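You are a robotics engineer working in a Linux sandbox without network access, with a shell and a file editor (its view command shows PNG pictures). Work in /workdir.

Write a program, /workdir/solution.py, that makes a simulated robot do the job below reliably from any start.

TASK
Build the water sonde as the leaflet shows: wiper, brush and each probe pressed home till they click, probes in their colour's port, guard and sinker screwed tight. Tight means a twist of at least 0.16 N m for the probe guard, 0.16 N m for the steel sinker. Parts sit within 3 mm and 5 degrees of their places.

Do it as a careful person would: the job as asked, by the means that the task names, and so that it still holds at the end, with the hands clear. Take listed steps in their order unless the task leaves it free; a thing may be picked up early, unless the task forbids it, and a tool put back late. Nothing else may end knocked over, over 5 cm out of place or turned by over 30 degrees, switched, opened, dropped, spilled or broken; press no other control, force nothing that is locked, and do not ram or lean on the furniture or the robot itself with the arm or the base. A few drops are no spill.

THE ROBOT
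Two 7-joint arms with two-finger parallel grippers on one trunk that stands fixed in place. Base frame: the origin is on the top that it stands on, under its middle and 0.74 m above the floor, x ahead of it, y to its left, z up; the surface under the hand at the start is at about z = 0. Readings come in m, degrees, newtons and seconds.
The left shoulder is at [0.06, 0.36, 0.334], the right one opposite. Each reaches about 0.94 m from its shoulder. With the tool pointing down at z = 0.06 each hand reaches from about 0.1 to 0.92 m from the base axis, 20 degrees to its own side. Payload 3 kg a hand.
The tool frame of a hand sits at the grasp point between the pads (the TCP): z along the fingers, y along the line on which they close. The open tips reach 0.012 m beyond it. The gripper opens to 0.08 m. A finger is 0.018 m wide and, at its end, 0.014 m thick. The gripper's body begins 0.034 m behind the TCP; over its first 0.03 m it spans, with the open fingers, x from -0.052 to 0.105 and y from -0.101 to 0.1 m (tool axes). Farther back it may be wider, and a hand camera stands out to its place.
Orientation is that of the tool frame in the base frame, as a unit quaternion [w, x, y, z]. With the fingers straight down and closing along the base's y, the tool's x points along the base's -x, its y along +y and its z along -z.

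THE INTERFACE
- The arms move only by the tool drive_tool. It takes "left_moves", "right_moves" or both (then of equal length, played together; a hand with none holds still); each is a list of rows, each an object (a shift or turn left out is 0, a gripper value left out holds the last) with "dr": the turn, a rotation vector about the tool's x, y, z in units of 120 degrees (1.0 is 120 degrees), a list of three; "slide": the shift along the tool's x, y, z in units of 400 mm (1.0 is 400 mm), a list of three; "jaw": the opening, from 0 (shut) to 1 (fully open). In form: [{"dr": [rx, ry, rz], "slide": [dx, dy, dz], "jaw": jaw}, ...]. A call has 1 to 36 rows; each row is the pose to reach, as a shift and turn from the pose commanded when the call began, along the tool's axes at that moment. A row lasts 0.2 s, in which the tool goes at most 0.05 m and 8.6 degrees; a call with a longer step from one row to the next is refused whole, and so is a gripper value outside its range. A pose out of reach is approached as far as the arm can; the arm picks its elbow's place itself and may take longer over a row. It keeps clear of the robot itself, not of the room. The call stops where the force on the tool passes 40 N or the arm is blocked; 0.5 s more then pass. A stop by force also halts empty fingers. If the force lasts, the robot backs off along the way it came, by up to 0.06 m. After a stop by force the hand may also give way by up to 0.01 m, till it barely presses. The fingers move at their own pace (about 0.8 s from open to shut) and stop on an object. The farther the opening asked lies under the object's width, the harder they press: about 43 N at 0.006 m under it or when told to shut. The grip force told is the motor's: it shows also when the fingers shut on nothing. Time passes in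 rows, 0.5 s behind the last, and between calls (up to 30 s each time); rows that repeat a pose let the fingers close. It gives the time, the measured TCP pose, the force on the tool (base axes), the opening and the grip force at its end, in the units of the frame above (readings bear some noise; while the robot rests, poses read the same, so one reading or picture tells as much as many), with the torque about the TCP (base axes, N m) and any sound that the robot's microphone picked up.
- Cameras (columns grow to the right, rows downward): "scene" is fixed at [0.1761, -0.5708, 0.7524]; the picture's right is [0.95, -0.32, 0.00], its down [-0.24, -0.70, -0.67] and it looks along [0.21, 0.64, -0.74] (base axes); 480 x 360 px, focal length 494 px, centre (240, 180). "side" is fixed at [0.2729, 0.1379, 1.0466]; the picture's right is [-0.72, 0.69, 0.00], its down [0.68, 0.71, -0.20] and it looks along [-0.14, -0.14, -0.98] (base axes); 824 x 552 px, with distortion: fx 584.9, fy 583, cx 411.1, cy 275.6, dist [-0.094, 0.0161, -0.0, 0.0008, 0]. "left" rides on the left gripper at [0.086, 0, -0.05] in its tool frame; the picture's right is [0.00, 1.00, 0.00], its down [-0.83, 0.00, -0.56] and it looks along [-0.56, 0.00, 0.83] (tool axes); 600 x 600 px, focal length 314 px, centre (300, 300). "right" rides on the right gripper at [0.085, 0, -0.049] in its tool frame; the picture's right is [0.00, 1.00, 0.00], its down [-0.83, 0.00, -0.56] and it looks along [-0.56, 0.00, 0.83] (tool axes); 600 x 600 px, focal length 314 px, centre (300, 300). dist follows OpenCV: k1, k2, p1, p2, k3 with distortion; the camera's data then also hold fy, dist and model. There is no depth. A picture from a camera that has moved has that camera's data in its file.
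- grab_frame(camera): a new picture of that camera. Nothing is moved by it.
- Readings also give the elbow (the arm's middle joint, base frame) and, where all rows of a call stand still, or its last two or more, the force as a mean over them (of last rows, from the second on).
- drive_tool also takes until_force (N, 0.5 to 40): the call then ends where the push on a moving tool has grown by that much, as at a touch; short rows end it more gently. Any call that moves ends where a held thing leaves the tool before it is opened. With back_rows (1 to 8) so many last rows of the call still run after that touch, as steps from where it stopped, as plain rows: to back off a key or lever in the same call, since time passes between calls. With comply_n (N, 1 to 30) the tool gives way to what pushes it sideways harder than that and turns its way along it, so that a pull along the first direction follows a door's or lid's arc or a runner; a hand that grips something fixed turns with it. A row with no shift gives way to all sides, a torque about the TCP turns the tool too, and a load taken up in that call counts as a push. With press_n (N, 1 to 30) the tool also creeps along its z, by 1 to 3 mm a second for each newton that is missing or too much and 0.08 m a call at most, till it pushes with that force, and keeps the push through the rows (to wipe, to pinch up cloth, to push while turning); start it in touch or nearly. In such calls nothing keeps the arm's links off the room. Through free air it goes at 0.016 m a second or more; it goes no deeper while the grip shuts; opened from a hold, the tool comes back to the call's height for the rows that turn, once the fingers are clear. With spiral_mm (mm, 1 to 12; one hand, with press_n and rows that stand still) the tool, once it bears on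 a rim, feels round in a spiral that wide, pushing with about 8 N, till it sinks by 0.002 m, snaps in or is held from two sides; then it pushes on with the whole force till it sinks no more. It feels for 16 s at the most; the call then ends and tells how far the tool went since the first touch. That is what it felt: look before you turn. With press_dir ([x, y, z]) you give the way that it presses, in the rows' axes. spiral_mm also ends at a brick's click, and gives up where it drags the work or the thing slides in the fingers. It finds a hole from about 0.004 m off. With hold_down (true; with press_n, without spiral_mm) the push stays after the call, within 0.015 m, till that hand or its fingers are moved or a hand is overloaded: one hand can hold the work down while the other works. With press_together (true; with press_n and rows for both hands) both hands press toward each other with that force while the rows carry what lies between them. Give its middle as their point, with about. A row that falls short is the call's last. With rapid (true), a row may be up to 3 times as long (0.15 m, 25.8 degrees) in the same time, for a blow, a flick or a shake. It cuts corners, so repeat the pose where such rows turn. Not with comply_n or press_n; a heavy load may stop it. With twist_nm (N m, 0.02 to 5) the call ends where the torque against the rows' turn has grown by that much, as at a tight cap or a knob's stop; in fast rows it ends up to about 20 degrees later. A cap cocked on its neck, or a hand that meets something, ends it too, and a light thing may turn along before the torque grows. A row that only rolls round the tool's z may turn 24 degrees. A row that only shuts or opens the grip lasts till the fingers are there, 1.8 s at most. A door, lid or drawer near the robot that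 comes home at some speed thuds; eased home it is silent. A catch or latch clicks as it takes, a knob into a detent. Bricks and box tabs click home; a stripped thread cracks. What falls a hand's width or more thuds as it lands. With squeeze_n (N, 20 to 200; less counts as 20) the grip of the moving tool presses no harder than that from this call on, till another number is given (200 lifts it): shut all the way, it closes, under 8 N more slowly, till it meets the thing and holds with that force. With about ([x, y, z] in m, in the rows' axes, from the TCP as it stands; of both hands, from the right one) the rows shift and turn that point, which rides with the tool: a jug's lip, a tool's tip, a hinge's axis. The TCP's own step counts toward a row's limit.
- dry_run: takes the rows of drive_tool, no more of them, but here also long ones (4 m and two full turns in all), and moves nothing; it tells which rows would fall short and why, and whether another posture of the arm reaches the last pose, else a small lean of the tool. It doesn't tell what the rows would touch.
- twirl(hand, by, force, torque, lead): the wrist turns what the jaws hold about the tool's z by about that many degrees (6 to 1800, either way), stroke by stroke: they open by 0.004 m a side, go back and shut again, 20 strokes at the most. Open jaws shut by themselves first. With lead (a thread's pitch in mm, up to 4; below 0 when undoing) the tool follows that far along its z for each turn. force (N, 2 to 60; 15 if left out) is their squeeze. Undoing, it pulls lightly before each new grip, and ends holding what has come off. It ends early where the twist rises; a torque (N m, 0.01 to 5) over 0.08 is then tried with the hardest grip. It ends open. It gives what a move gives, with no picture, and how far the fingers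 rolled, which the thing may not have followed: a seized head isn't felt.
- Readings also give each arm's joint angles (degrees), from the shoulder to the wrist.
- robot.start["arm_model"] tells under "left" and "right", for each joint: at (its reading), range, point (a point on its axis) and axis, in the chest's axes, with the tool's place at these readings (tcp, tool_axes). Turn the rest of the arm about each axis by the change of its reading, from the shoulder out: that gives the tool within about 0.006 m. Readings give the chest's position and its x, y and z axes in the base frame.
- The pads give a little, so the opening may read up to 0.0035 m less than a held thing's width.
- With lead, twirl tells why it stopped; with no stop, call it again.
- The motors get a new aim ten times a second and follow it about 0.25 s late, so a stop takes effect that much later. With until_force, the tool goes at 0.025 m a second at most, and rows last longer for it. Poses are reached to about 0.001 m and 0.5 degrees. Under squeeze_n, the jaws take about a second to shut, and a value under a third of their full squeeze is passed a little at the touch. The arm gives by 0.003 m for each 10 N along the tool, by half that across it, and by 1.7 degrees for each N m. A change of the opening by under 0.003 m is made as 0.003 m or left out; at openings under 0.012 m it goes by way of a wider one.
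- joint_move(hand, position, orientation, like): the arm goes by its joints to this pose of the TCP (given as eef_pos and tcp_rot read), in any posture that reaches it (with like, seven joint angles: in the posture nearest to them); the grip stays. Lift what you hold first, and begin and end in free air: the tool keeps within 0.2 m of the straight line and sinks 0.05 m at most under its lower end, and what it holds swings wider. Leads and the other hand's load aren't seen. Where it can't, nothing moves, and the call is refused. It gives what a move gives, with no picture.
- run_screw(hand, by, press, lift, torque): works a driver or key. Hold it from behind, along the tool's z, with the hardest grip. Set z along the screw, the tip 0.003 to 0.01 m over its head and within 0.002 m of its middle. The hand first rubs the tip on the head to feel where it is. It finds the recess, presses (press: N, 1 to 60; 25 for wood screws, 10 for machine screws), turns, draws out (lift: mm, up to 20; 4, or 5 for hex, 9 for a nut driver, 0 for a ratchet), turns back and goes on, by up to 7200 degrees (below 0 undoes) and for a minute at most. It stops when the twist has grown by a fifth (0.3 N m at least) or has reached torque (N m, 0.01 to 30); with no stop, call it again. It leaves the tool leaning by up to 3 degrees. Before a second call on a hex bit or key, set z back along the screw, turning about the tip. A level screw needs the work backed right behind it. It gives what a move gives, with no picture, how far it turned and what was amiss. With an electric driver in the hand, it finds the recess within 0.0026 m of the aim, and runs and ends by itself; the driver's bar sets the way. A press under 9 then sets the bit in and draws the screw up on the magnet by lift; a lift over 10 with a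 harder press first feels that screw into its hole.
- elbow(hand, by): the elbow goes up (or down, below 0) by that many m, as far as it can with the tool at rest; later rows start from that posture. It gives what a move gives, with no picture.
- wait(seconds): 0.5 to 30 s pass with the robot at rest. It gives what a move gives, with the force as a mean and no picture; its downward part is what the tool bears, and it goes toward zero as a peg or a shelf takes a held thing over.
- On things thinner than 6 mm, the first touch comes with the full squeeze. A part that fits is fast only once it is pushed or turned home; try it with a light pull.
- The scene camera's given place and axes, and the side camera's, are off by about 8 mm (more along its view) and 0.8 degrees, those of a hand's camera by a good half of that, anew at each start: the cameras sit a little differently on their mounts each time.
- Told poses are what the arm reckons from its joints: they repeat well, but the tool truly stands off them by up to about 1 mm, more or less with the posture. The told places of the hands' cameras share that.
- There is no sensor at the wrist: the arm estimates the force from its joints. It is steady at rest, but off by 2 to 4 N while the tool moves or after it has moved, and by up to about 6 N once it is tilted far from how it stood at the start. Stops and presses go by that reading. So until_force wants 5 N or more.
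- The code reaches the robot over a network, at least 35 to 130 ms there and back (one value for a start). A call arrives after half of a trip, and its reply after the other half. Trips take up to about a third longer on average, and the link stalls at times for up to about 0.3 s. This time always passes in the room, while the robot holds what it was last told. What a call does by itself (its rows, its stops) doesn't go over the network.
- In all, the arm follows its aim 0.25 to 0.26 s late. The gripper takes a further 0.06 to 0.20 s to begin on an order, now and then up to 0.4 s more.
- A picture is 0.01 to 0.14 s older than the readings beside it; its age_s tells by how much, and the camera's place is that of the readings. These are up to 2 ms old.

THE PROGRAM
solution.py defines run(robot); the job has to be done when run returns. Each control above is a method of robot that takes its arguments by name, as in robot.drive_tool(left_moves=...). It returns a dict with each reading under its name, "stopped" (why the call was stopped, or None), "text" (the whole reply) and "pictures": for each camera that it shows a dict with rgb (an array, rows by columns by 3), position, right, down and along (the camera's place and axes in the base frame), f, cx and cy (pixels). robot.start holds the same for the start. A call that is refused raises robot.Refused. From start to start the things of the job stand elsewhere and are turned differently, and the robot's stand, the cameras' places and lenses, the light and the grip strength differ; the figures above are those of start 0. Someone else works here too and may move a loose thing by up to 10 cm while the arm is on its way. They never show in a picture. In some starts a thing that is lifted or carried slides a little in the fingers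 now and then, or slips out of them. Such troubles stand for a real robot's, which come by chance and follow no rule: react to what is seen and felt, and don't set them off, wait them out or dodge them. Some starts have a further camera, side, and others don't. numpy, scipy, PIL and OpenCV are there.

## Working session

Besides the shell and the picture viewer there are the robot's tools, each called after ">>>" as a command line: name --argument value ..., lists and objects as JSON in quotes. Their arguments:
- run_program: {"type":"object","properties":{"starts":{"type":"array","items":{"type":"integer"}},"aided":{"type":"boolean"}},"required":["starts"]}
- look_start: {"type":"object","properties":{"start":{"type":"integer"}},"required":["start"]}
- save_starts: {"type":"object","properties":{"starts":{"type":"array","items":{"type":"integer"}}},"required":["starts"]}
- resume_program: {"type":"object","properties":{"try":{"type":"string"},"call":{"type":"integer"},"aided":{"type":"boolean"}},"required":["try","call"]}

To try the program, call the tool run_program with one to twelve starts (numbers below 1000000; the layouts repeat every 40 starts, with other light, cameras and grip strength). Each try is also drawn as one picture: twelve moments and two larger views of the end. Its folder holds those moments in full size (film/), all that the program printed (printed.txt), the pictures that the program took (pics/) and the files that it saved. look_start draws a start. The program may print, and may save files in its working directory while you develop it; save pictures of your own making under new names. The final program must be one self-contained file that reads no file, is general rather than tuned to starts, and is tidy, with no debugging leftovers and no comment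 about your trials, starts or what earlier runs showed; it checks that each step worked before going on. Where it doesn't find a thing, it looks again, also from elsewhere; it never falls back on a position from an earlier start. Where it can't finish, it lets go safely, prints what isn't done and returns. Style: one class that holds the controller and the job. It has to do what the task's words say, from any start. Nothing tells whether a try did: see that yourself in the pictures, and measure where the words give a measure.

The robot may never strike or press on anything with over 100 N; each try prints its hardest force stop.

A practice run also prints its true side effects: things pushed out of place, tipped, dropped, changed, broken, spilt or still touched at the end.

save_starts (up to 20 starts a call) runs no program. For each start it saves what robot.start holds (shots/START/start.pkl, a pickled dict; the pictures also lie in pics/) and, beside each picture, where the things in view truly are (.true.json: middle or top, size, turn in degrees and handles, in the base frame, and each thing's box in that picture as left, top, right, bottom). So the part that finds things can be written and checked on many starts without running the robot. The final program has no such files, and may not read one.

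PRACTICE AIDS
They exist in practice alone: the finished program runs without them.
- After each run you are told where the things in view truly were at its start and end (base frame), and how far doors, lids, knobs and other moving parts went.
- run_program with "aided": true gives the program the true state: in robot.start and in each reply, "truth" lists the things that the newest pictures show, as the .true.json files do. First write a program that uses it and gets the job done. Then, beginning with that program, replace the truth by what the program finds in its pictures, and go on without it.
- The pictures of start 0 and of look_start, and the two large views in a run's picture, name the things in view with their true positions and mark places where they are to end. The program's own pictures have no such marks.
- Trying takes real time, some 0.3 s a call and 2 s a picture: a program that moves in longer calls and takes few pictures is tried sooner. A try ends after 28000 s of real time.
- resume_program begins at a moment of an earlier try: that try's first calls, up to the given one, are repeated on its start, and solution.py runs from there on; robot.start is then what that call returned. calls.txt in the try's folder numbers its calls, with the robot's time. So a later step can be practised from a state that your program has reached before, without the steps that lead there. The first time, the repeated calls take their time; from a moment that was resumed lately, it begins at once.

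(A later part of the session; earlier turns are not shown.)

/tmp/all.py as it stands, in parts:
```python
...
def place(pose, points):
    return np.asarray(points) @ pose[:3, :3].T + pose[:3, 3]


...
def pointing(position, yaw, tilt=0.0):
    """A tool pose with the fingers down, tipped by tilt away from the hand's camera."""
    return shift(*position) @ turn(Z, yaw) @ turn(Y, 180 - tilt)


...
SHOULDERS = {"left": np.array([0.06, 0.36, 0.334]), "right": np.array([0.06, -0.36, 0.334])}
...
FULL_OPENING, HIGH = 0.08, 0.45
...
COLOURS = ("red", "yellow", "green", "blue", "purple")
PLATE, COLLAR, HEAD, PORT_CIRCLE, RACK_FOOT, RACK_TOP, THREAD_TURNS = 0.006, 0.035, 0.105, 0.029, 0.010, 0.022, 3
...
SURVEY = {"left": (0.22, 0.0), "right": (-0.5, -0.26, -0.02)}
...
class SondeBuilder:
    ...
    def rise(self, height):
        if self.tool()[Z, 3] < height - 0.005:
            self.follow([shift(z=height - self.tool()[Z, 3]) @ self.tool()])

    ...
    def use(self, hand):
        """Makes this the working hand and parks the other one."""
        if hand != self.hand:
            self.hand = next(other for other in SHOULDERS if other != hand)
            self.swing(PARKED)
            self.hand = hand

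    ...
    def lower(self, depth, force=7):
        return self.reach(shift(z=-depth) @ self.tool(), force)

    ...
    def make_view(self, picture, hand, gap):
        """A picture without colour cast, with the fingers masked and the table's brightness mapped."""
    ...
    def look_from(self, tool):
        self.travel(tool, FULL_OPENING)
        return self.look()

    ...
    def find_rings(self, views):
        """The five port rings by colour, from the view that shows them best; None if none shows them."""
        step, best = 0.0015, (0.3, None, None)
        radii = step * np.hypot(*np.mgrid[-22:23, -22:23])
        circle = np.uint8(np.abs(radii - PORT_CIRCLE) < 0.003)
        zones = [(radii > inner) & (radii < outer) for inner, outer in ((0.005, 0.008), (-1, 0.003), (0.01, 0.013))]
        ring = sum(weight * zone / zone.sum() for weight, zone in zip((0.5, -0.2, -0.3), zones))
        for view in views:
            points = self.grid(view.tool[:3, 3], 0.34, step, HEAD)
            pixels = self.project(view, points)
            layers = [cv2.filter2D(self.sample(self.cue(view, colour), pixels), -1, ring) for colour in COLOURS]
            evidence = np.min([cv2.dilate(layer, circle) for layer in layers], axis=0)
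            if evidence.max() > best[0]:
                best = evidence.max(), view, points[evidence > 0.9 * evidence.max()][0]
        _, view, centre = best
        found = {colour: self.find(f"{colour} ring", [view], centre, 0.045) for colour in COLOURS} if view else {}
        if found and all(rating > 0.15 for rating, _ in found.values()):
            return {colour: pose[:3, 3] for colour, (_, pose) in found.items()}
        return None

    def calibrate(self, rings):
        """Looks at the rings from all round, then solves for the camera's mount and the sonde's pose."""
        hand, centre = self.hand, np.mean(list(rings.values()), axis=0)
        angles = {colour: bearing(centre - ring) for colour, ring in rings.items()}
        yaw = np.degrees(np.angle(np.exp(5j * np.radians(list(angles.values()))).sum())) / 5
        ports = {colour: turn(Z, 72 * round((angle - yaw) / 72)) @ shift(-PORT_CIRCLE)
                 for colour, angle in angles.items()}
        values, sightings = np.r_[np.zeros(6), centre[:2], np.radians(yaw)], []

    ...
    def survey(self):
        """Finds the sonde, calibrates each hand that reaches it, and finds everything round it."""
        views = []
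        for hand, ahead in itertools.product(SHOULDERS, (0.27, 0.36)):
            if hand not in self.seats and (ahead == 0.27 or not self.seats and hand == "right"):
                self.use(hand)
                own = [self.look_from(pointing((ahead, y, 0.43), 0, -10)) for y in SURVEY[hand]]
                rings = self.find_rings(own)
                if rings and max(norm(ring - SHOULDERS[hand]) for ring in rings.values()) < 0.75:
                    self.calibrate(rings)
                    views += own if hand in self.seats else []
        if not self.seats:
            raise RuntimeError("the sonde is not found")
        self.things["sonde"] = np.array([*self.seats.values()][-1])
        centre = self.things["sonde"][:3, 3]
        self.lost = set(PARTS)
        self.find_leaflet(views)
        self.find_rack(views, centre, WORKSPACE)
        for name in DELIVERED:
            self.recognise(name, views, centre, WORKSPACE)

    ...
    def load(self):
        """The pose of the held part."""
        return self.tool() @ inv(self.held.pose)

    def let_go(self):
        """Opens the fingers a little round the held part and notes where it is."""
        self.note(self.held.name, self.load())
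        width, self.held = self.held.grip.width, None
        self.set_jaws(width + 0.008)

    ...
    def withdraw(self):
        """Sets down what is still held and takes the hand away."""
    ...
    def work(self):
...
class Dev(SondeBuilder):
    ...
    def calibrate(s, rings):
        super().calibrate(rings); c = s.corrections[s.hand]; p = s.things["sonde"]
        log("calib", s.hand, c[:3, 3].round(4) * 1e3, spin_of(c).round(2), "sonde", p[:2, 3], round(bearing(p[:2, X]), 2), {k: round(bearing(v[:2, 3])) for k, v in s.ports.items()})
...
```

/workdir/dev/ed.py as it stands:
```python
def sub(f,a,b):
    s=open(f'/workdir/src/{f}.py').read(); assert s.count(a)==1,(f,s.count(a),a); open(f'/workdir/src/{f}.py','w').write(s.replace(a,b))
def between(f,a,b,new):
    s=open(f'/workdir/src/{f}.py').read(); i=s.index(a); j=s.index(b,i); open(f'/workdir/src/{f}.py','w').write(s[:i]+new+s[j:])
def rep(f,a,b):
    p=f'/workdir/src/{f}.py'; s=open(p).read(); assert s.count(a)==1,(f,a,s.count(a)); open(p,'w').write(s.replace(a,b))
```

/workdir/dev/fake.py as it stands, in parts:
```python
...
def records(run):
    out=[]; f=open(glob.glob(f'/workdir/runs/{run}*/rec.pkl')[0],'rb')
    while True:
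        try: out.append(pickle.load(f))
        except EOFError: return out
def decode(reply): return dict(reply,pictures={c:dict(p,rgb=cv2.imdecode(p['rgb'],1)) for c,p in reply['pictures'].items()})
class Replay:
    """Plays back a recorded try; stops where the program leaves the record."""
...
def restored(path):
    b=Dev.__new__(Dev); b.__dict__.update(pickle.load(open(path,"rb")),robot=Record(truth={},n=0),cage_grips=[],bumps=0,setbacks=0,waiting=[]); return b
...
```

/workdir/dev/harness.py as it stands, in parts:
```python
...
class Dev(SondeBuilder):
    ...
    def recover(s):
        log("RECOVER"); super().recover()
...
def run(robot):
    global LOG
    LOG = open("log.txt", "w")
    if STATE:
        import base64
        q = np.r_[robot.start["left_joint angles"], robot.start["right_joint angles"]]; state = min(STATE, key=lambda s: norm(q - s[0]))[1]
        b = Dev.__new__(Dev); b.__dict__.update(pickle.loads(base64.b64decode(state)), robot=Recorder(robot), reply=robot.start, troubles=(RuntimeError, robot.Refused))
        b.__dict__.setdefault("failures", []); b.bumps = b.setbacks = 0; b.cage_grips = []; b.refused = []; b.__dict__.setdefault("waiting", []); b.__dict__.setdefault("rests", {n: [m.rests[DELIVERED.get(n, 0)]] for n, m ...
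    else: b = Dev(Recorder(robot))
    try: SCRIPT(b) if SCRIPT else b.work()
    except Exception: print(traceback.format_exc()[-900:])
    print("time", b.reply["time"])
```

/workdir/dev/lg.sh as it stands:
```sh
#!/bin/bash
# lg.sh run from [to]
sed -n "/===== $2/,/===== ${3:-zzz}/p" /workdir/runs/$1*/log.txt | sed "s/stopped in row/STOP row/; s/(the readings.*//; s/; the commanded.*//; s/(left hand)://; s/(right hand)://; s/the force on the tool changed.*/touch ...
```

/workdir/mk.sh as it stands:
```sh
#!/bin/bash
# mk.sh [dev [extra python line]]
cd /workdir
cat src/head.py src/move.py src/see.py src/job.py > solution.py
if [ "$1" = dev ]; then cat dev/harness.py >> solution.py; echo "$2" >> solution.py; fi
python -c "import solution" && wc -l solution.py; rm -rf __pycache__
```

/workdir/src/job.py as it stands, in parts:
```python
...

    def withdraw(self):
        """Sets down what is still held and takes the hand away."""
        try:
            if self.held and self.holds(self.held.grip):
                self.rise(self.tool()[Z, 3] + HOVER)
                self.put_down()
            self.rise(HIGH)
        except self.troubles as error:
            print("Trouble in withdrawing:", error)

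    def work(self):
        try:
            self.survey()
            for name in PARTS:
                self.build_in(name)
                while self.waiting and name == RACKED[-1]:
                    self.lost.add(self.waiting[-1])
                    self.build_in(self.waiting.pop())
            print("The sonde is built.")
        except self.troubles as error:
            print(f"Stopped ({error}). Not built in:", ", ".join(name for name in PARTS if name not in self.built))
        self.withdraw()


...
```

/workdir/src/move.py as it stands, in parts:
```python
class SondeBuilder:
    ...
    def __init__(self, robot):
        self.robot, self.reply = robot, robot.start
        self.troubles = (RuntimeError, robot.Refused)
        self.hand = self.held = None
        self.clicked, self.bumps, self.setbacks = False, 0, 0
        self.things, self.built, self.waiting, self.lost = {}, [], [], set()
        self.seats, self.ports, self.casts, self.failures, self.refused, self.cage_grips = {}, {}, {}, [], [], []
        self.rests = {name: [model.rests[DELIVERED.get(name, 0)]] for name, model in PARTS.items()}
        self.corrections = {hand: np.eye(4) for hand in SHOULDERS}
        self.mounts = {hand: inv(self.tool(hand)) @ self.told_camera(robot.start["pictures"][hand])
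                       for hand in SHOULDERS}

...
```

```bash
cd /workdir; cat > /tmp/e1.py <<'EOF'
from ed import *
rep('job','step, best = 0.0015, (0.3, None, None)','step, best, rings = 0.0015, 0.3, None')
between('job','            if evidence.max() > best[0]:','    def calibrate(self','''            if evidence.max() > best:
                best = evidence.max()
                near = norm(points - points[evidence == best][0], axis=2) < PORT_CIRCLE + 0.005
                rings = {colour: points[near][layer[near].argmax()] for colour, layer in zip(COLOURS, layers)}
        return rings

''')
between('job','        views = []\n        for hand, ahead in','        if not self.seats:\n','''        views, rings, hands = [], None, list(SHOULDERS)
        for ahead, hand in itertools.product((0.27, 0.36), SHOULDERS):
            if hand in hands and hand not in self.seats:
                self.use(hand)
                own = [self.look_from(pointing((ahead, y, 0.43), 0, -10)) for y in SURVEY[hand]]
                rings = self.find_rings(own) or rings
                if rings:
                    hands = [side for side in SHOULDERS if norm(rings["red"] - SHOULDERS[side]) < 0.73]
                if rings and hand in hands:
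                    self.calibrate(rings)
                views += own if hand in self.seats else []
''')
EOF
/tmp/py /tmp/e1.py; cat > dev/t11.py <<'EOF'
from fake import *
import fake
fake.LOG=open('/dev/null','w')
# error of find_rings in the survey views against the calibrated rings
for d in sorted(sum((glob.glob(f'/workdir/runs/{a}*/rec.pkl') for a in sys.argv[1:]),[])):
    run=d.split('/')[-2]; rec=records(run); S=min(glob.glob(f'/workdir/runs/{run}/state_*.pkl'),key=lambda s:int(s.split('_')[-1][:-4])); N=int(S.split('_')[-1][:-4])
    b0=restored(S); b=Dev(Replay(run)); V={h:[] for h in SHOULDERS}
    for n,(name,kw,r) in enumerate(rec[:N]):
        if name=='grab_frame' and r['pictures'][kw['camera']]['position'][2]>0.44:
            h=kw['camera']; V[h].append(b.make_view(decode(r)['pictures'][h],h,0.08))
    s=''
    for h in V:
        R=b.find_rings(V[h])
        if R:
            E=np.array([R[c]-place(b0.things['sonde']@b0.ports[c],(0,0,HEAD)) for c in COLOURS]); s+=f" {h[0]}{1e3*norm(E.mean(0)):.0f}+{1e3*norm(E-E.mean(0),axis=1).max():.1f}"
        else: s+=f' {h[0]}-'
    print(run[-3:]+s,end=' |',flush=True)
EOF
/tmp/py t11.py 053 048; echo; python - <<'EOF'
import pickle
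L=pickle.load(open('/workdir/dev/layouts.pkl','rb')); print(type(L), str(L)[:300])
EOF
```

```text
260 l3+0.6 r8+1.2 |261 l3+0.9 r2+1.1 |262 l6+0.6 r5+1.4 |263 l6+0.9 r3+1.1 |265 l6+1.2 r6+1.2 |266 l8+1.2 r4+1.1 |267 l2+1.1 r3+1.2 |268 l8+1.0 r5+1.2 |270 l4+0.9 r9+1.0 |271 l7+0.7 r4+0.8 |272 l1+1.0 r2+0.8 |274 l4+1.2 r5+1.1 |275 l7+0.9 r2+1.1 |276 l5+0.7 r5+1.1 |278 l6+1.2 r2+0.9 |279 l8+1.3 r5+1.3 |282 l5+1.3 r4+1.3 |284 l4+1.2 r7+0.7 |286 l2+1.3 r3+0.9 |287 l2+1.1 r3+1.0 |292 l1+1.2 r8+1.1 |294 l- r2+0.7 |295 l4+0.7 r4+0.9 |309 l8+1.4 r5+0.9 |
<class 'dict'> {0: {'sonde': array([2.87892570e-01, 2.80911099e-04]), 'things': [{'name': 'wiper motor', 'centre': [0.17, 0.113, 0.052], 'size': [0.015, 0.015, 0.084], 'yaw': -76.0, 'tilt': 0, 'foot_top_z': [0.01, 0.094], 'box': [442, 331, 453, 343]}, {'name': 'acidity probe', 'centre': [0.206, 0.174, 0.047], 'siz
```

```bash
cd /workdir; cat > /tmp/e1.py <<'EOF'
from ed import *
rep('head','self.troubles = (RuntimeError, robot.Refused)','self.troubles = (RuntimeError, ValueError, cv2.error, robot.Refused)')
between('job','    def withdraw(self):','    def work(self):','''    def withdraw(self):
        """Sets down what is still held, on a free spot or else straight below, and takes the hand away."""
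        with suppress(*self.troubles):
            if self.held:
                self.recover()
        with suppress(*self.troubles):
            if self.held:
                for _ in range(4):
                    self.lower(0.14, 6)
                self.let_go()
        with suppress(*self.troubles):
            self.rise(HIGH)

''')
EOF
/tmp/py /tmp/e1.py; sed -i 's/troubles=(RuntimeError, robot.Refused))/troubles=(RuntimeError, ValueError, cv2.error, robot.Refused))/' dev/harness.py; cp -r src /tmp/src_054; ./mk.sh dev
```

```text
1601 solution.py
Traceback (most recent call last):
  File "/tmp/e1.py", line 2, in <module>
    rep('head','self.troubles = (RuntimeError, robot.Refused)','self.troubles = (RuntimeError, ValueError, cv2.error, robot.Refused)')
    ~~~^^^^^^^^^^^^^^^^^^^^^^^^^^^^^^^^^^^^^^^^^^^^^^^^^^^^^^^^^^^^^^^^^^^^^^^^^^^^^^^^^^^^^^^^^^^^^^^^^^^^^^^^^^^^^^^^^^^^^^^^^^^^^^^
  File "/workdir/dev/ed.py", line 6, in rep
    p=f'/workdir/src/{f}.py'; s=open(p).read(); assert s.count(a)==1,(f,a,s.count(a)); open(p,'w').write(s.replace(a,b))
                                                       ^^^^^^^^^^^^^
AssertionError: ('head', 'self.troubles = (RuntimeError, robot.Refused)', 0)
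```

>>> run_program --starts '[320,321,323,325,326,328,329,330,331,333,336,337]' --aided true

```text
start 320: the program ran to its end; ended at 732 s after 420 calls; force stops 0; side effects: none; picture: runs/054_start320/film.png
truly, at the start (base frame, m): wiper motor middle [0.17, 0.113, 0.052], turned -76.0 degrees; acidity probe middle [0.206, 0.174, 0.047], turned -76.0 degrees; conductivity probe middle [0.146, 0.211, 0.047], turned -76.0 degrees; oxygen probe middle [0.218, 0.125, 0.047], turned -76.0 degrees; turbidity probe middle [0.158, 0.162, 0.047], turned -76.0 degrees; nitrate probe middle [0.195, 0.222, 0.047], turned -76.0 degrees; wiper brush middle [0.186, -0.161, 0.008], turned 125.0 degrees; probe guard middle [0.354, -0.145, 0.043], turned -6.0 degrees; steel sinker middle [0.207, -0.021, 0.011], turned 79.0 degrees; leaflet middle [0.585, -0.033, 0.133], turned -85.0 degrees; bleed knob middle [0.39, 0.46, 0.01], turned -90.0 degrees; extraction cartridge middle [0.295, 0.441, 0.047], turned -90.0 degrees; extraction cartridge middle [0.295, 0.487, 0.047], turned -90.0 degrees; vacuum gauge middle [0.4, 0.55, 0.017], turned -90.0 degrees; extraction cartridge middle [0.295, 0.533, 0.047], turned -90.0 degrees; flow valve middle [0.245, 0.441, 0.025], turned -90.0 degrees
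truly, at the end (base frame, m): wiper motor middle [0.29, 0.0, 0.135], turned 13.0 degrees; acidity probe middle [0.261, 0.0, 0.13], turned -41.0 degrees; conductivity probe middle [0.281, -0.028, 0.13], turned -158.0 degrees; oxygen probe middle [0.313, -0.017, 0.13], turned -7.0 degrees; turbidity probe middle [0.314, 0.017, 0.13], turned 155.0 degrees; nitrate probe middle [0.281, 0.028, 0.13], turned -106.0 degrees; wiper brush middle [0.289, 0.0, 0.176], turned -90.0 degrees; probe guard middle [0.29, 0.0, 0.161], turned 67.0 degrees; steel sinker middle [0.29, 0.0, 0.225], turned -66.0 degrees; leaflet middle [0.604, 0.74, 0.133], turned -90.0 degrees
Trouble with the blue probe: it slipped out of the fingers
Trouble with the sinker: it slipped out of the fingers
The sonde is built.
time 731.8

start 321: the program ran to its end; ended at 791 s after 460 calls; force stops 0; side effects: none; picture: runs/054_start321/film.png
truly, at the start (base frame, m): wiper motor middle [0.193, 0.086, 0.052], turned -60.0 degrees; acidity probe middle [0.211, 0.154, 0.047], turned -60.0 degrees; conductivity probe middle [0.143, 0.173, 0.047], turned -60.0 degrees; oxygen probe middle [0.236, 0.111, 0.047], turned -60.0 degrees; turbidity probe middle [0.168, 0.13, 0.047], turned -60.0 degrees; nitrate probe middle [0.187, 0.198, 0.047], turned -60.0 degrees; wiper brush middle [0.132, -0.22, 0.008], turned -68.0 degrees; probe guard middle [0.45, -0.244, 0.043], turned -127.0 degrees; steel sinker middle [0.248, -0.133, 0.011], turned 33.0 degrees; leaflet middle [0.51, 0.127, 0.133], turned -86.0 degrees; bleed knob middle [0.39, 0.46, 0.01], turned -90.0 degrees
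truly, at the end (base frame, m): wiper motor middle [0.29, 0.0, 0.135], turned 103.0 degrees; acidity probe middle [0.26, 0.0, 0.13], turned 163.0 degrees; conductivity probe middle [0.281, -0.028, 0.13], turned -151.0 degrees; oxygen probe middle [0.314, -0.017, 0.13], turned 125.0 degrees; turbidity probe middle [0.314, 0.017, 0.13], turned 147.0 degrees; nitrate probe middle [0.281, 0.027, 0.13], turned -86.0 degrees; wiper brush middle [0.289, -0.001, 0.176], turned -90.0 degrees; probe guard middle [0.29, 0.0, 0.161], turned -36.0 degrees; steel sinker middle [0.29, 0.0, 0.225], turned -91.0 degrees; leaflet middle [0.604, 0.74, 0.133], turned -90.0 degrees; leaflet middle [0.51, 0.127, 0.133], turned -86.0 degrees
Trouble with the sinker: it slipped out of the fingers
Trouble with the sinker: it slipped out of the fingers
Trouble with the sinker: it slipped out of the fingers
The sonde is built.
time 791.0

start 323: the program ran to its end; ended at 1005 s after 572 calls; force stops 0; side effects: none; picture: runs/054_start323/film.png
truly, at the start (base frame, m): wiper motor middle [0.285, 0.105, 0.052], turned -56.0 degrees; acidity probe middle [0.298, 0.174, 0.047], turned -56.0 degrees; conductivity probe middle [0.229, 0.187, 0.047], turned -56.0 degrees; oxygen probe middle [0.327, 0.133, 0.047], turned -56.0 degrees; turbidity probe middle [0.257, 0.146, 0.047], turned -56.0 degrees; nitrate probe middle [0.27, 0.216, 0.047], turned -56.0 degrees; wiper brush middle [0.411, -0.022, 0.008], turned 171.0 degrees; probe guard middle [0.31, -0.117, 0.043], turned 71.0 degrees; steel sinker middle [0.418, -0.256, 0.011], turned -75.0 degrees; leaflet middle [0.605, -0.03, 0.133], turned -88.0 degrees; probe block middle [0.278, 0.16, 0.011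], turned -56.0 degrees
truly, at the end (base frame, m): acidity probe middle [0.261, 0.0, 0.13], turned -10.0 degrees; conductivity probe middle [0.281, -0.027, 0.13], turned 36.0 degrees; oxygen probe middle [0.314, -0.017, 0.13], turned -10.0 degrees; turbidity probe middle [0.313, 0.018, 0.13], turned 114.0 degrees; nitrate probe middle [0.281, 0.028, 0.13], turned -83.0 degrees; probe guard middle [0.29, 0.0, 0.161], turned -90.0 degrees; steel sinker middle [0.29, 0.0, 0.225], turned -13.0 degrees
Trouble with the purple probe: it slipped out of the fingers
Trouble with the guard: the fingers missed it
Trouble with the sinker: it slipped out of the fingers
Trouble with the sinker: it slipped out of the fingers
Trouble with the sinker: it slipped out of the fingers
The sonde is built.
time 1005.3

start 325: the program ran to its end; ended at 850 s after 489 calls; force stops 0; side effects: none; picture: runs/054_start325/film.png
truly, at the start (base frame, m): wiper motor middle [0.22, 0.108, 0.052], turned -72.0 degrees; acidity probe middle [0.252, 0.171, 0.047], turned -72.0 degrees; conductivity probe middle [0.189, 0.204, 0.047], turned -72.0 degrees; oxygen probe middle [0.267, 0.123, 0.047], turned -72.0 degrees; turbidity probe middle [0.205, 0.156, 0.047], turned -72.0 degrees; nitrate probe middle [0.237, 0.219, 0.047], turned -72.0 degrees; wiper brush middle [0.385, 0.193, 0.008], turned 69.0 degrees; probe guard middle [0.239, -0.182, 0.043], turned -26.0 degrees; steel sinker middle [0.419, -0.259, 0.011], turned 99.0 degrees; leaflet middle [0.552, 0.097, 0.133], turned -85.0 degrees; extraction cartridge middle [0.295, 0.441, 0.047], turned -90.0 degrees; bleed knob middle [0.39, 0.46, 0.01], turned -90.0 degrees; extraction cartridge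 middle [0.295, 0.487, 0.047], turned -90.0 degrees; flow valve middle [0.245, 0.441, 0.025], turned -90.0 degrees; probe block middle [0.228, 0.163, 0.011], turned -72.0 degrees; vacuum gauge middle [0.4, 0.55, 0.017], turned -90.0 degrees
truly, at the end (base frame, m): wiper motor middle [0.29, 0.0, 0.135], turned -178.0 degrees; acidity probe middle [0.261, 0.0, 0.13], turned 157.0 degrees; conductivity probe middle [0.281, -0.027, 0.13], turned -152.0 degrees; oxygen probe middle [0.314, -0.017, 0.13], turned -62.0 degrees; turbidity probe middle [0.314, 0.017, 0.13], turned 135.0 degrees; nitrate probe middle [0.281, 0.028, 0.13], turned -131.0 degrees; wiper brush middle [0.29, 0.0, 0.176], turned -90.0 degrees; probe guard middle [0.29, 0.0, 0.161], turned -60.0 degrees; steel sinker middle [0.29, 0.0, 0.225], turned 42.0 degrees; leaflet middle [0.604, 0.74, 0.133], turned -90.0 degrees
Trouble with the blue probe: it slipped out of the fingers
Trouble with the guard: it slipped out of the fingers
Trouble with the guard: it slipped out of the fingers
The sonde is built.
time 849.5

start 326: the program ran to its end; ended at 685 s after 343 calls; force stops 0; side effects: none; picture: runs/054_start326/film.png
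truly, at the start (base frame, m): wiper motor middle [0.259, 0.1, 0.052], turned -110.0 degrees; acidity probe middle [0.323, 0.13, 0.047], turned -110.0 degrees; conductivity probe middle [0.293, 0.194, 0.047], turned -110.0 degrees; oxygen probe middle [0.306, 0.083, 0.047], turned -110.0 degrees; turbidity probe middle [0.276, 0.147, 0.047], turned -110.0 degrees; nitrate probe middle [0.34, 0.177, 0.047], turned -110.0 degrees; wiper brush middle [0.323, -0.185, 0.008], turned 162.0 degrees; probe guard middle [0.223, -0.332, 0.043], turned -3.0 degrees; steel sinker middle [0.135, -0.025, 0.011], turned 33.0 degrees; leaflet middle [0.527, 0.017, 0.133], turned -99.0 degrees; bleed knob middle [0.34, 0.41, 0.01], turned -90.0 degrees; extraction cartridge middle [0.245, 0.391, 0.047], turned -90.0 degrees; vacuum gauge middle [0.35, 0.5, 0.017], turned -90.0 degrees; extraction cartridge middle [0.245, 0.437, 0.047], turned -90.0 degrees; probe block middle [0.3, 0.138, 0.011], turned -110.0 degrees; extraction cartridge middle [0.245, 0.483, 0.047], turned -90.0 degrees
truly, at the end (base frame, m): wiper motor middle [0.24, -0.05, 0.135], turned 6.0 degrees; acidity probe middle [0.212, -0.05, 0.13], turned -20.0 degrees; conductivity probe middle [0.231, -0.078, 0.13], turned -65.0 degrees; oxygen probe middle [0.264, -0.067, 0.13], turned 150.0 degrees; turbidity probe middle [0.264, -0.033, 0.13], turned 131.0 degrees; nitrate probe middle [0.232, -0.023, 0.13], turned -30.0 degrees; wiper brush middle [0.241, -0.049, 0.176], turned -91.0 degrees; probe guard middle [0.24, -0.05, 0.161], turned -168.0 degrees; steel sinker middle [0.135, -0.025, 0.011], turned 33.0 degrees
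Trouble with the sinker: there is no way to take it
Trouble with the sinker: there is no way to take it
Trouble with the sinker: there is no way to take it
Trouble with the sinker: there is no way to take it
Trouble with the sinker: there is no way to take it
Trouble with the sinker: there is no way to take it
Trouble with the sinker: there is no way to take it
Trouble with the sinker: there is no way to take it
Trouble with the sinker: there is no way to take it
Trouble with the sinker: there is no way to take it
Stopped (sinker: there is no way to take it). Not built in: sinker
time 685.1

start 328: the program ran to its end; ended at 619 s after 396 calls; force stops 0; side effects: none; picture: runs/054_start328/film.png
truly, at the start (base frame, m): wiper motor middle [0.199, 0.227, 0.052], turned -120.0 degrees; acidity probe middle [0.268, 0.245, 0.047], turned -120.0 degrees; conductivity probe middle [0.249, 0.314, 0.047], turned -120.0 degrees; oxygen probe middle [0.243, 0.202, 0.047], turned -120.0 degrees; turbidity probe middle [0.224, 0.27, 0.047], turned -120.0 degrees; nitrate probe middle [0.292, 0.289, 0.047], turned -120.0 degrees; wiper brush middle [0.327, -0.224, 0.008], turned -29.0 degrees; probe guard middle [0.144, -0.006, 0.043], turned -147.0 degrees; steel sinker middle [0.493, -0.222, 0.011], turned -131.0 degrees; leaflet middle [0.541, 0.048, 0.133], turned -88.0 degrees; bleed knob middle [0.39, 0.46, 0.01], turned -90.0 degrees; vacuum gauge middle [0.4, 0.55, 0.017], turned -90.0 degrees; extraction cartridge middle [0.295, 0.441, 0.047], turned -90.0 degrees; extraction cartridge middle [0.295, 0.487, 0.047], turned -90.0 degrees; extraction cartridge middle [0.295, 0.533, 0.047], turned -90.0 degrees; leaflet middle [0.604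, 0.74, 0.133], turned -90.0 degrees
truly, at the end (base frame, m): wiper motor middle [0.29, 0.0, 0.135], turned -65.0 degrees; acidity probe middle [0.261, 0.0, 0.13], turned -20.0 degrees; conductivity probe middle [0.281, -0.028, 0.13], turned -161.0 degrees; oxygen probe middle [0.314, -0.017, 0.13], turned -21.0 degrees; turbidity probe middle [0.314, 0.017, 0.13], turned -38.0 degrees; nitrate probe middle [0.281, 0.027, 0.13], turned -149.0 degrees; wiper brush middle [0.289, 0.0, 0.176], turned -90.0 degrees; probe guard middle [0.29, 0.0, 0.161], turned 81.0 degrees; steel sinker middle [0.29, 0.0, 0.225], turned 4.0 degrees; leaflet middle [0.604, 0.74, 0.133], turned -90.0 degrees; leaflet middle [0.541, 0.048, 0.133], turned -88.0 degrees
The sonde is built.
time 619.2

start 329: the program ran to its end; ended at 622 s after 409 calls; force stops 0; side effects: none; picture: runs/054_start329/film.png
truly, at the start (base frame, m): wiper motor middle [0.269, -0.404, 0.052], turned -74.0 degrees; acidity probe middle [0.303, -0.342, 0.047], turned -74.0 degrees; conductivity probe middle [0.241, -0.308, 0.047], turned -74.0 degrees; oxygen probe middle [0.317, -0.39, 0.047], turned -74.0 degrees; turbidity probe middle [0.255, -0.356, 0.047], turned -74.0 degrees; nitrate probe middle [0.289, -0.294, 0.047], turned -74.0 degrees; wiper brush middle [0.383, -0.382, 0.008], turned -70.0 degrees; probe guard middle [0.403, -0.688, 0.043], turned -82.0 degrees; steel sinker middle [0.248, -0.694, 0.011], turned 115.0 degrees; probe block middle [0.279, -0.349, 0.011], turned -74.0 degrees; vacuum gauge middle [0.4, 0.0, 0.017], turned -90.0 degrees; bleed knob middle [0.39, -0.09, 0.01], turned -90.0 degrees; leaflet middle [0.604, -0.55, 0.133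], turned -90.0 degrees; extraction cartridge middle [0.295, -0.017, 0.047], turned -90.0 degrees; extraction cartridge middle [0.295, -0.063, 0.047], turned -90.0 degrees; extraction cartridge middle [0.295, 0.029, 0.047], turned -90.0 degrees
truly, at the end (base frame, m): wiper motor middle [0.29, -0.55, 0.135], turned -109.0 degrees; acidity probe middle [0.261, -0.55, 0.13], turned -97.0 degrees; conductivity probe middle [0.281, -0.578, 0.13], turned 168.0 degrees; oxygen probe middle [0.313, -0.567, 0.13], turned -55.0 degrees; turbidity probe middle [0.313, -0.533, 0.13], turned -46.0 degrees; nitrate probe middle [0.281, -0.522, 0.13], turned -119.0 degrees; wiper brush middle [0.29, -0.55, 0.176], turned -90.0 degrees; probe guard middle [0.29, -0.55, 0.161], turned -169.0 degrees; steel sinker middle [0.29, -0.55, 0.225], turned 161.0 degrees; amber vial middle [0.345, 0.609, 0.042], turned -90.0 degrees
The sonde is built.
time 622.4

start 330: the program ran to its end; ended at 601 s after 372 calls; force stops 0; side effects: none; picture: runs/054_start330/film.png
truly, at the start (base frame, m): wiper motor middle [0.177, 0.249, 0.052], turned -120.0 degrees; acidity probe middle [0.245, 0.268, 0.047], turned -120.0 degrees; conductivity probe middle [0.226, 0.336, 0.047], turned -120.0 degrees; oxygen probe middle [0.22, 0.224, 0.047], turned -120.0 degrees; turbidity probe middle [0.201, 0.292, 0.047], turned -120.0 degrees; nitrate probe middle [0.27, 0.311, 0.047], turned -120.0 degrees; wiper brush middle [0.48, -0.291, 0.008], turned -146.0 degrees; probe guard middle [0.318, -0.115, 0.043], turned 161.0 degrees; steel sinker middle [0.193, -0.217, 0.011], turned 64.0 degrees; leaflet middle [0.483, 0.201, 0.133], turned -80.0 degrees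; extraction cartridge middle [0.295, 0.541, 0.047], turned -90.0 degrees; extraction cartridge middle [0.295, 0.587, 0.047], turned -90.0 degrees; bleed knob middle [0.39, 0.56, 0.01], turned -90.0 degrees; flow valve middle [0.245, 0.541, 0.025], turned -90.0 degrees; extraction cartridge middle [0.295, 0.633, 0.047], turned -90.0 degrees; vacuum gauge middle [0.4, 0.65, 0.017], turned -90.0 degrees
truly, at the end (base frame, m): wiper motor middle [0.29, 0.1, 0.135], turned 162.0 degrees; acidity probe middle [0.261, 0.1, 0.13], turned 124.0 degrees; conductivity probe middle [0.281, 0.072, 0.13], turned 129.0 degrees; oxygen probe middle [0.313, 0.083, 0.13], turned -52.0 degrees; turbidity probe middle [0.313, 0.118, 0.13], turned -38.0 degrees; nitrate probe middle [0.281, 0.127, 0.13], turned -164.0 degrees; wiper brush middle [0.29, 0.101, 0.176], turned -90.0 degrees; probe guard middle [0.29, 0.1, 0.161], turned -54.0 degrees; steel sinker middle [0.29, 0.1, 0.225], turned -161.0 degrees; leaflet middle [0.483, 0.201, 0.133], turned -80.0 degrees
The sonde is built.
time 601.3

start 331: the program ran to its end; ended at 584 s after 368 calls; force stops 0; side effects: none; picture: runs/054_start331/film.png
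truly, at the start (base frame, m): wiper motor middle [0.335, 0.214, 0.052], turned -114.0 degrees; acidity probe middle [0.401, 0.239, 0.047], turned -114.0 degrees; conductivity probe middle [0.375, 0.305, 0.047], turned -114.0 degrees; oxygen probe middle [0.38, 0.193, 0.047], turned -114.0 degrees; turbidity probe middle [0.355, 0.259, 0.047], turned -114.0 degrees; nitrate probe middle [0.421, 0.285, 0.047], turned -114.0 degrees; wiper brush middle [0.44, 0.07, 0.008], turned -120.0 degrees; probe guard middle [0.216, -0.179, 0.043], turned 156.0 degrees; steel sinker middle [0.483, -0.193, 0.011], turned -15.0 degrees; leaflet middle [0.586, 0.112, 0.133], turned -87.0 degrees; bleed knob middle [0.39, 0.46, 0.01], turned -90.0 degrees; vacuum gauge middle [0.4, 0.55, 0.017], turned -90.0 degrees; extraction cartridge middle [0.295, 0.441, 0.047], turned -90.0 degrees; extraction cartridge middle [0.295, 0.487, 0.047], turned -90.0 degrees; probe block middle [0.378, 0.249, 0.011], turned -114.0 degrees; leaflet middle [0.604, 0.74, 0.133], turned -90.0 degrees
truly, at the end (base frame, m): wiper motor middle [0.29, 0.0, 0.135], turned 27.0 degrees; acidity probe middle [0.261, 0.0, 0.13], turned -12.0 degrees; conductivity probe middle [0.28, -0.028, 0.13], turned -146.0 degrees; oxygen probe middle [0.314, -0.017, 0.13], turned -26.0 degrees; turbidity probe middle [0.313, 0.017, 0.13], turned 135.0 degrees; nitrate probe middle [0.281, 0.028, 0.13], turned -8.0 degrees; wiper brush middle [0.29, 0.0, 0.176], turned 90.0 degrees; probe guard middle [0.29, 0.0, 0.161], turned -93.0 degrees; steel sinker middle [0.29, 0.0, 0.225], turned -106.0 degrees; leaflet middle [0.604, 0.74, 0.133], turned -90.0 degrees
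The sonde is built.
time 584.4

start 333: the program ran to its end; ended at 649 s after 391 calls; force stops 0; side effects: none; picture: runs/054_start333/film.png
truly, at the start (base frame, m): wiper motor middle [0.151, 0.118, 0.052], turned -118.0 degrees; acidity probe middle [0.219, 0.138, 0.047], turned -118.0 degrees; conductivity probe middle [0.198, 0.206, 0.047], turned -118.0 degrees; oxygen probe middle [0.195, 0.094, 0.047], turned -118.0 degrees; turbidity probe middle [0.175, 0.162, 0.047], turned -118.0 degrees; nitrate probe middle [0.242, 0.182, 0.047], turned -118.0 degrees; wiper brush middle [0.372, -0.103, 0.008], turned 94.0 degrees; probe guard middle [0.171, -0.215, 0.043], turned -23.0 degrees; steel sinker middle [0.198, -0.026, 0.011], turned 47.0 degrees; leaflet middle [0.556, -0.123, 0.133], turned -105.0 degrees; extraction cartridge middle [0.295, 0.441, 0.047], turned -90.0 degrees; bleed knob middle [0.39, 0.46, 0.01], turned -90.0 degrees; extraction cartridge middle [0.295, 0.487, 0.047], turned -90.0 degrees; flow valve middle [0.245, 0.441, 0.025], turned -90.0 degrees; extraction cartridge middle [0.295, 0.533, 0.047], turned -90.0 degrees; vacuum gauge middle [0.4, 0.55, 0.017], turned -90.0 degrees
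truly, at the end (base frame, m): wiper motor middle [0.29, 0.0, 0.135], turned 180.0 degrees; acidity probe middle [0.261, 0.0, 0.13], turned 154.0 degrees; conductivity probe middle [0.281, -0.028, 0.13], turned -154.0 degrees; oxygen probe middle [0.314, -0.017, 0.13], turned 131.0 degrees; turbidity probe middle [0.313, 0.017, 0.13], turned -54.0 degrees; nitrate probe middle [0.281, 0.027, 0.13], turned -12.0 degrees; wiper brush middle [0.291, 0.0, 0.176], turned 90.0 degrees; probe guard middle [0.29, 0.0, 0.161], turned 98.0 degrees; steel sinker middle [0.29, 0.0, 0.225], turned 22.0 degrees; leaflet middle [0.604, 0.74, 0.133], turned -90.0 degrees
The sonde is built.
time 648.7

start 336: the program ran to its end; ended at 604 s after 364 calls; force stops 0; side effects: none; picture: runs/054_start336/film.png
truly, at the start (base frame, m): wiper motor middle [0.371, 0.162, 0.052], turned -74.0 degrees; acidity probe middle [0.405, 0.224, 0.047], turned -74.0 degrees; conductivity probe middle [0.343, 0.258, 0.047], turned -74.0 degrees; oxygen probe middle [0.419, 0.176, 0.047], turned -74.0 degrees; turbidity probe middle [0.357, 0.21, 0.047], turned -74.0 degrees; nitrate probe middle [0.391, 0.272, 0.047], turned -74.0 degrees; wiper brush middle [0.414, 0.053, 0.008], turned -155.0 degrees; probe guard middle [0.32, -0.17, 0.043], turned 40.0 degrees; steel sinker middle [0.195, -0.246, 0.011], turned 168.0 degrees; leaflet middle [0.606, -0.096, 0.133], turned -88.0 degrees; extraction cartridge middle [0.295, 0.441, 0.047], turned -90.0 degrees; bleed knob middle [0.39, 0.46, 0.01], turned -90.0 degrees; extraction cartridge middle [0.295, 0.487, 0.047], turned -90.0 degrees; vacuum gauge middle [0.4, 0.55, 0.017], turned -90.0 degrees; extraction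 cartridge middle [0.295, 0.533, 0.047], turned -90.0 degrees; flow valve middle [0.245, 0.441, 0.025], turned -90.0 degrees
truly, at the end (base frame, m): wiper motor middle [0.29, 0.0, 0.135], turned -10.0 degrees; acidity probe middle [0.261, 0.0, 0.13], turned 169.0 degrees; conductivity probe middle [0.281, -0.027, 0.13], turned -154.0 degrees; oxygen probe middle [0.314, -0.017, 0.13], turned -19.0 degrees; turbidity probe middle [0.314, 0.017, 0.13], turned -38.0 degrees; nitrate probe middle [0.281, 0.027, 0.13], turned 34.0 degrees; wiper brush middle [0.289, 0.0, 0.176], turned -90.0 degrees; probe guard middle [0.29, 0.0, 0.161], turned 114.0 degrees; steel sinker middle [0.29, 0.0, 0.225], turned -128.0 degrees
Trouble with the sinker: it is not where it was
The sonde is built.
time 604.2

start 337: the program ran to its end; ended at 572 s after 363 calls; force stops 0; side effects: none; picture: runs/054_start337/film.png
truly, at the start (base frame, m): wiper motor middle [0.245, 0.138, 0.052], turned -68.0 degrees; acidity probe middle [0.272, 0.203, 0.047], turned -68.0 degrees; conductivity probe middle [0.207, 0.231, 0.047], turned -68.0 degrees; oxygen probe middle [0.291, 0.157, 0.047], turned -68.0 degrees; turbidity probe middle [0.226, 0.184, 0.047], turned -68.0 degrees; nitrate probe middle [0.253, 0.25, 0.047], turned -68.0 degrees; wiper brush middle [0.414, -0.239, 0.008], turned -171.0 degrees; probe guard middle [0.218, -0.135, 0.043], turned -52.0 degrees; steel sinker middle [0.526, -0.181, 0.011], turned 99.0 degrees; leaflet middle [0.511, 0.105, 0.133], turned -76.0 degrees; bleed knob middle [0.39, 0.46, 0.01], turned -90.0 degrees; extraction cartridge middle [0.295, 0.441, 0.047], turned -90.0 degrees; vacuum gauge middle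 [0.4, 0.55, 0.017], turned -90.0 degrees; probe block middle [0.249, 0.194, 0.011], turned -68.0 degrees; extraction cartridge middle [0.295, 0.487, 0.047], turned -90.0 degrees
truly, at the end (base frame, m): wiper motor middle [0.29, 0.0, 0.135], turned -119.0 degrees; acidity probe middle [0.261, 0.0, 0.13], turned 177.0 degrees; conductivity probe middle [0.281, -0.027, 0.13], turned -145.0 degrees; oxygen probe middle [0.314, -0.017, 0.13], turned -42.0 degrees; turbidity probe middle [0.313, 0.017, 0.13], turned -53.0 degrees; nitrate probe middle [0.281, 0.028, 0.13], turned -95.0 degrees; wiper brush middle [0.29, 0.0, 0.176], turned -90.0 degrees; probe guard middle [0.29, 0.0, 0.161], turned 62.0 degrees; steel sinker middle [0.29, 0.0, 0.225], turned -92.0 degrees; leaflet middle [0.511, 0.105, 0.133], turned -76.0 degrees
The sonde is built.
time 571.6
```

```bash
cd /workdir; sed -i "s/rep('head','self.troubles/rep('move','self.troubles/" /tmp/e1.py; /tmp/py /tmp/e1.py; grep -n "troubles = " src/*.py; W=150 dev/lg.sh 054_start326 sinker | grep -v "^  #" | head -8; /tmp/py sl.py 054_start32[13] | grep -v brush | cut -c1-150; ls runs/054_start326/state*|tail -3
```

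```text
src/move.py:8:        self.troubles = (RuntimeError, ValueError, cv2.error, robot.Refused)
===== sinker after call 272
find sinker [276, 279] r0.69 err[0.6 -2.4 0.0] yaw 0.0 true 33.0 tilt 0
note sinker [ 0.1356 -0.0274  0.    ] err[0.6 -2.4 0.0] yaw 0.0 true 33.0 tilt 0
plan sinker 0 None 3.5s
plan sinker 2 None 5.3s
plan sinker 8 None 6.1s
RECOVER
find sinker [283, 286] r0.69 err[0.7 -2.2 0.0] yaw 0.0 true 33.0 tilt 0
054_start321
   #311 sinker d22 dt3.5 z0.07>0.23 d[ 14  76 216] gap0.0 at[0.186, -0.09, 0.011] tilt0 thud
054_start323
   #154 purple probe d9 dt2.7 z0.12>0.19 d[-15 -30 141] gap0.0 at[0.309, 0.169, 0.029] tilt90 
runs/054_start326/state_54.pkl
runs/054_start326/state_69.pkl
runs/054_start326/state_86.pkl
```

```bash
cd /workdir; ls; wc -l src/*.py; cat mk.sh; cat rs.sh
```

```text
dev
mk.sh
mont.py
pics
rs.sh
runs
shots
solution.py
src
start0
tab.py
  232 src/head.py
  673 src/job.py
  262 src/move.py
  348 src/see.py
 1515 total
#!/bin/bash
# mk.sh [dev [extra python line]]
cd /workdir
cat src/head.py src/move.py src/see.py src/job.py > solution.py
if [ "$1" = dev ]; then cat dev/harness.py >> solution.py; echo "$2" >> solution.py; fi
python -c "import solution" && wc -l solution.py; rm -rf __pycache__
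#!/bin/bash
# rs.sh state.pkl... [script.py]
cd /workdir; ./mk.sh dev; python dev/mkstates.py $(printf "%s\n" "$@" | grep pkl$) >> solution.py; for a in "$@"; do [[ $a == *.py ]] && cat $a >> solution.py; done; true
```

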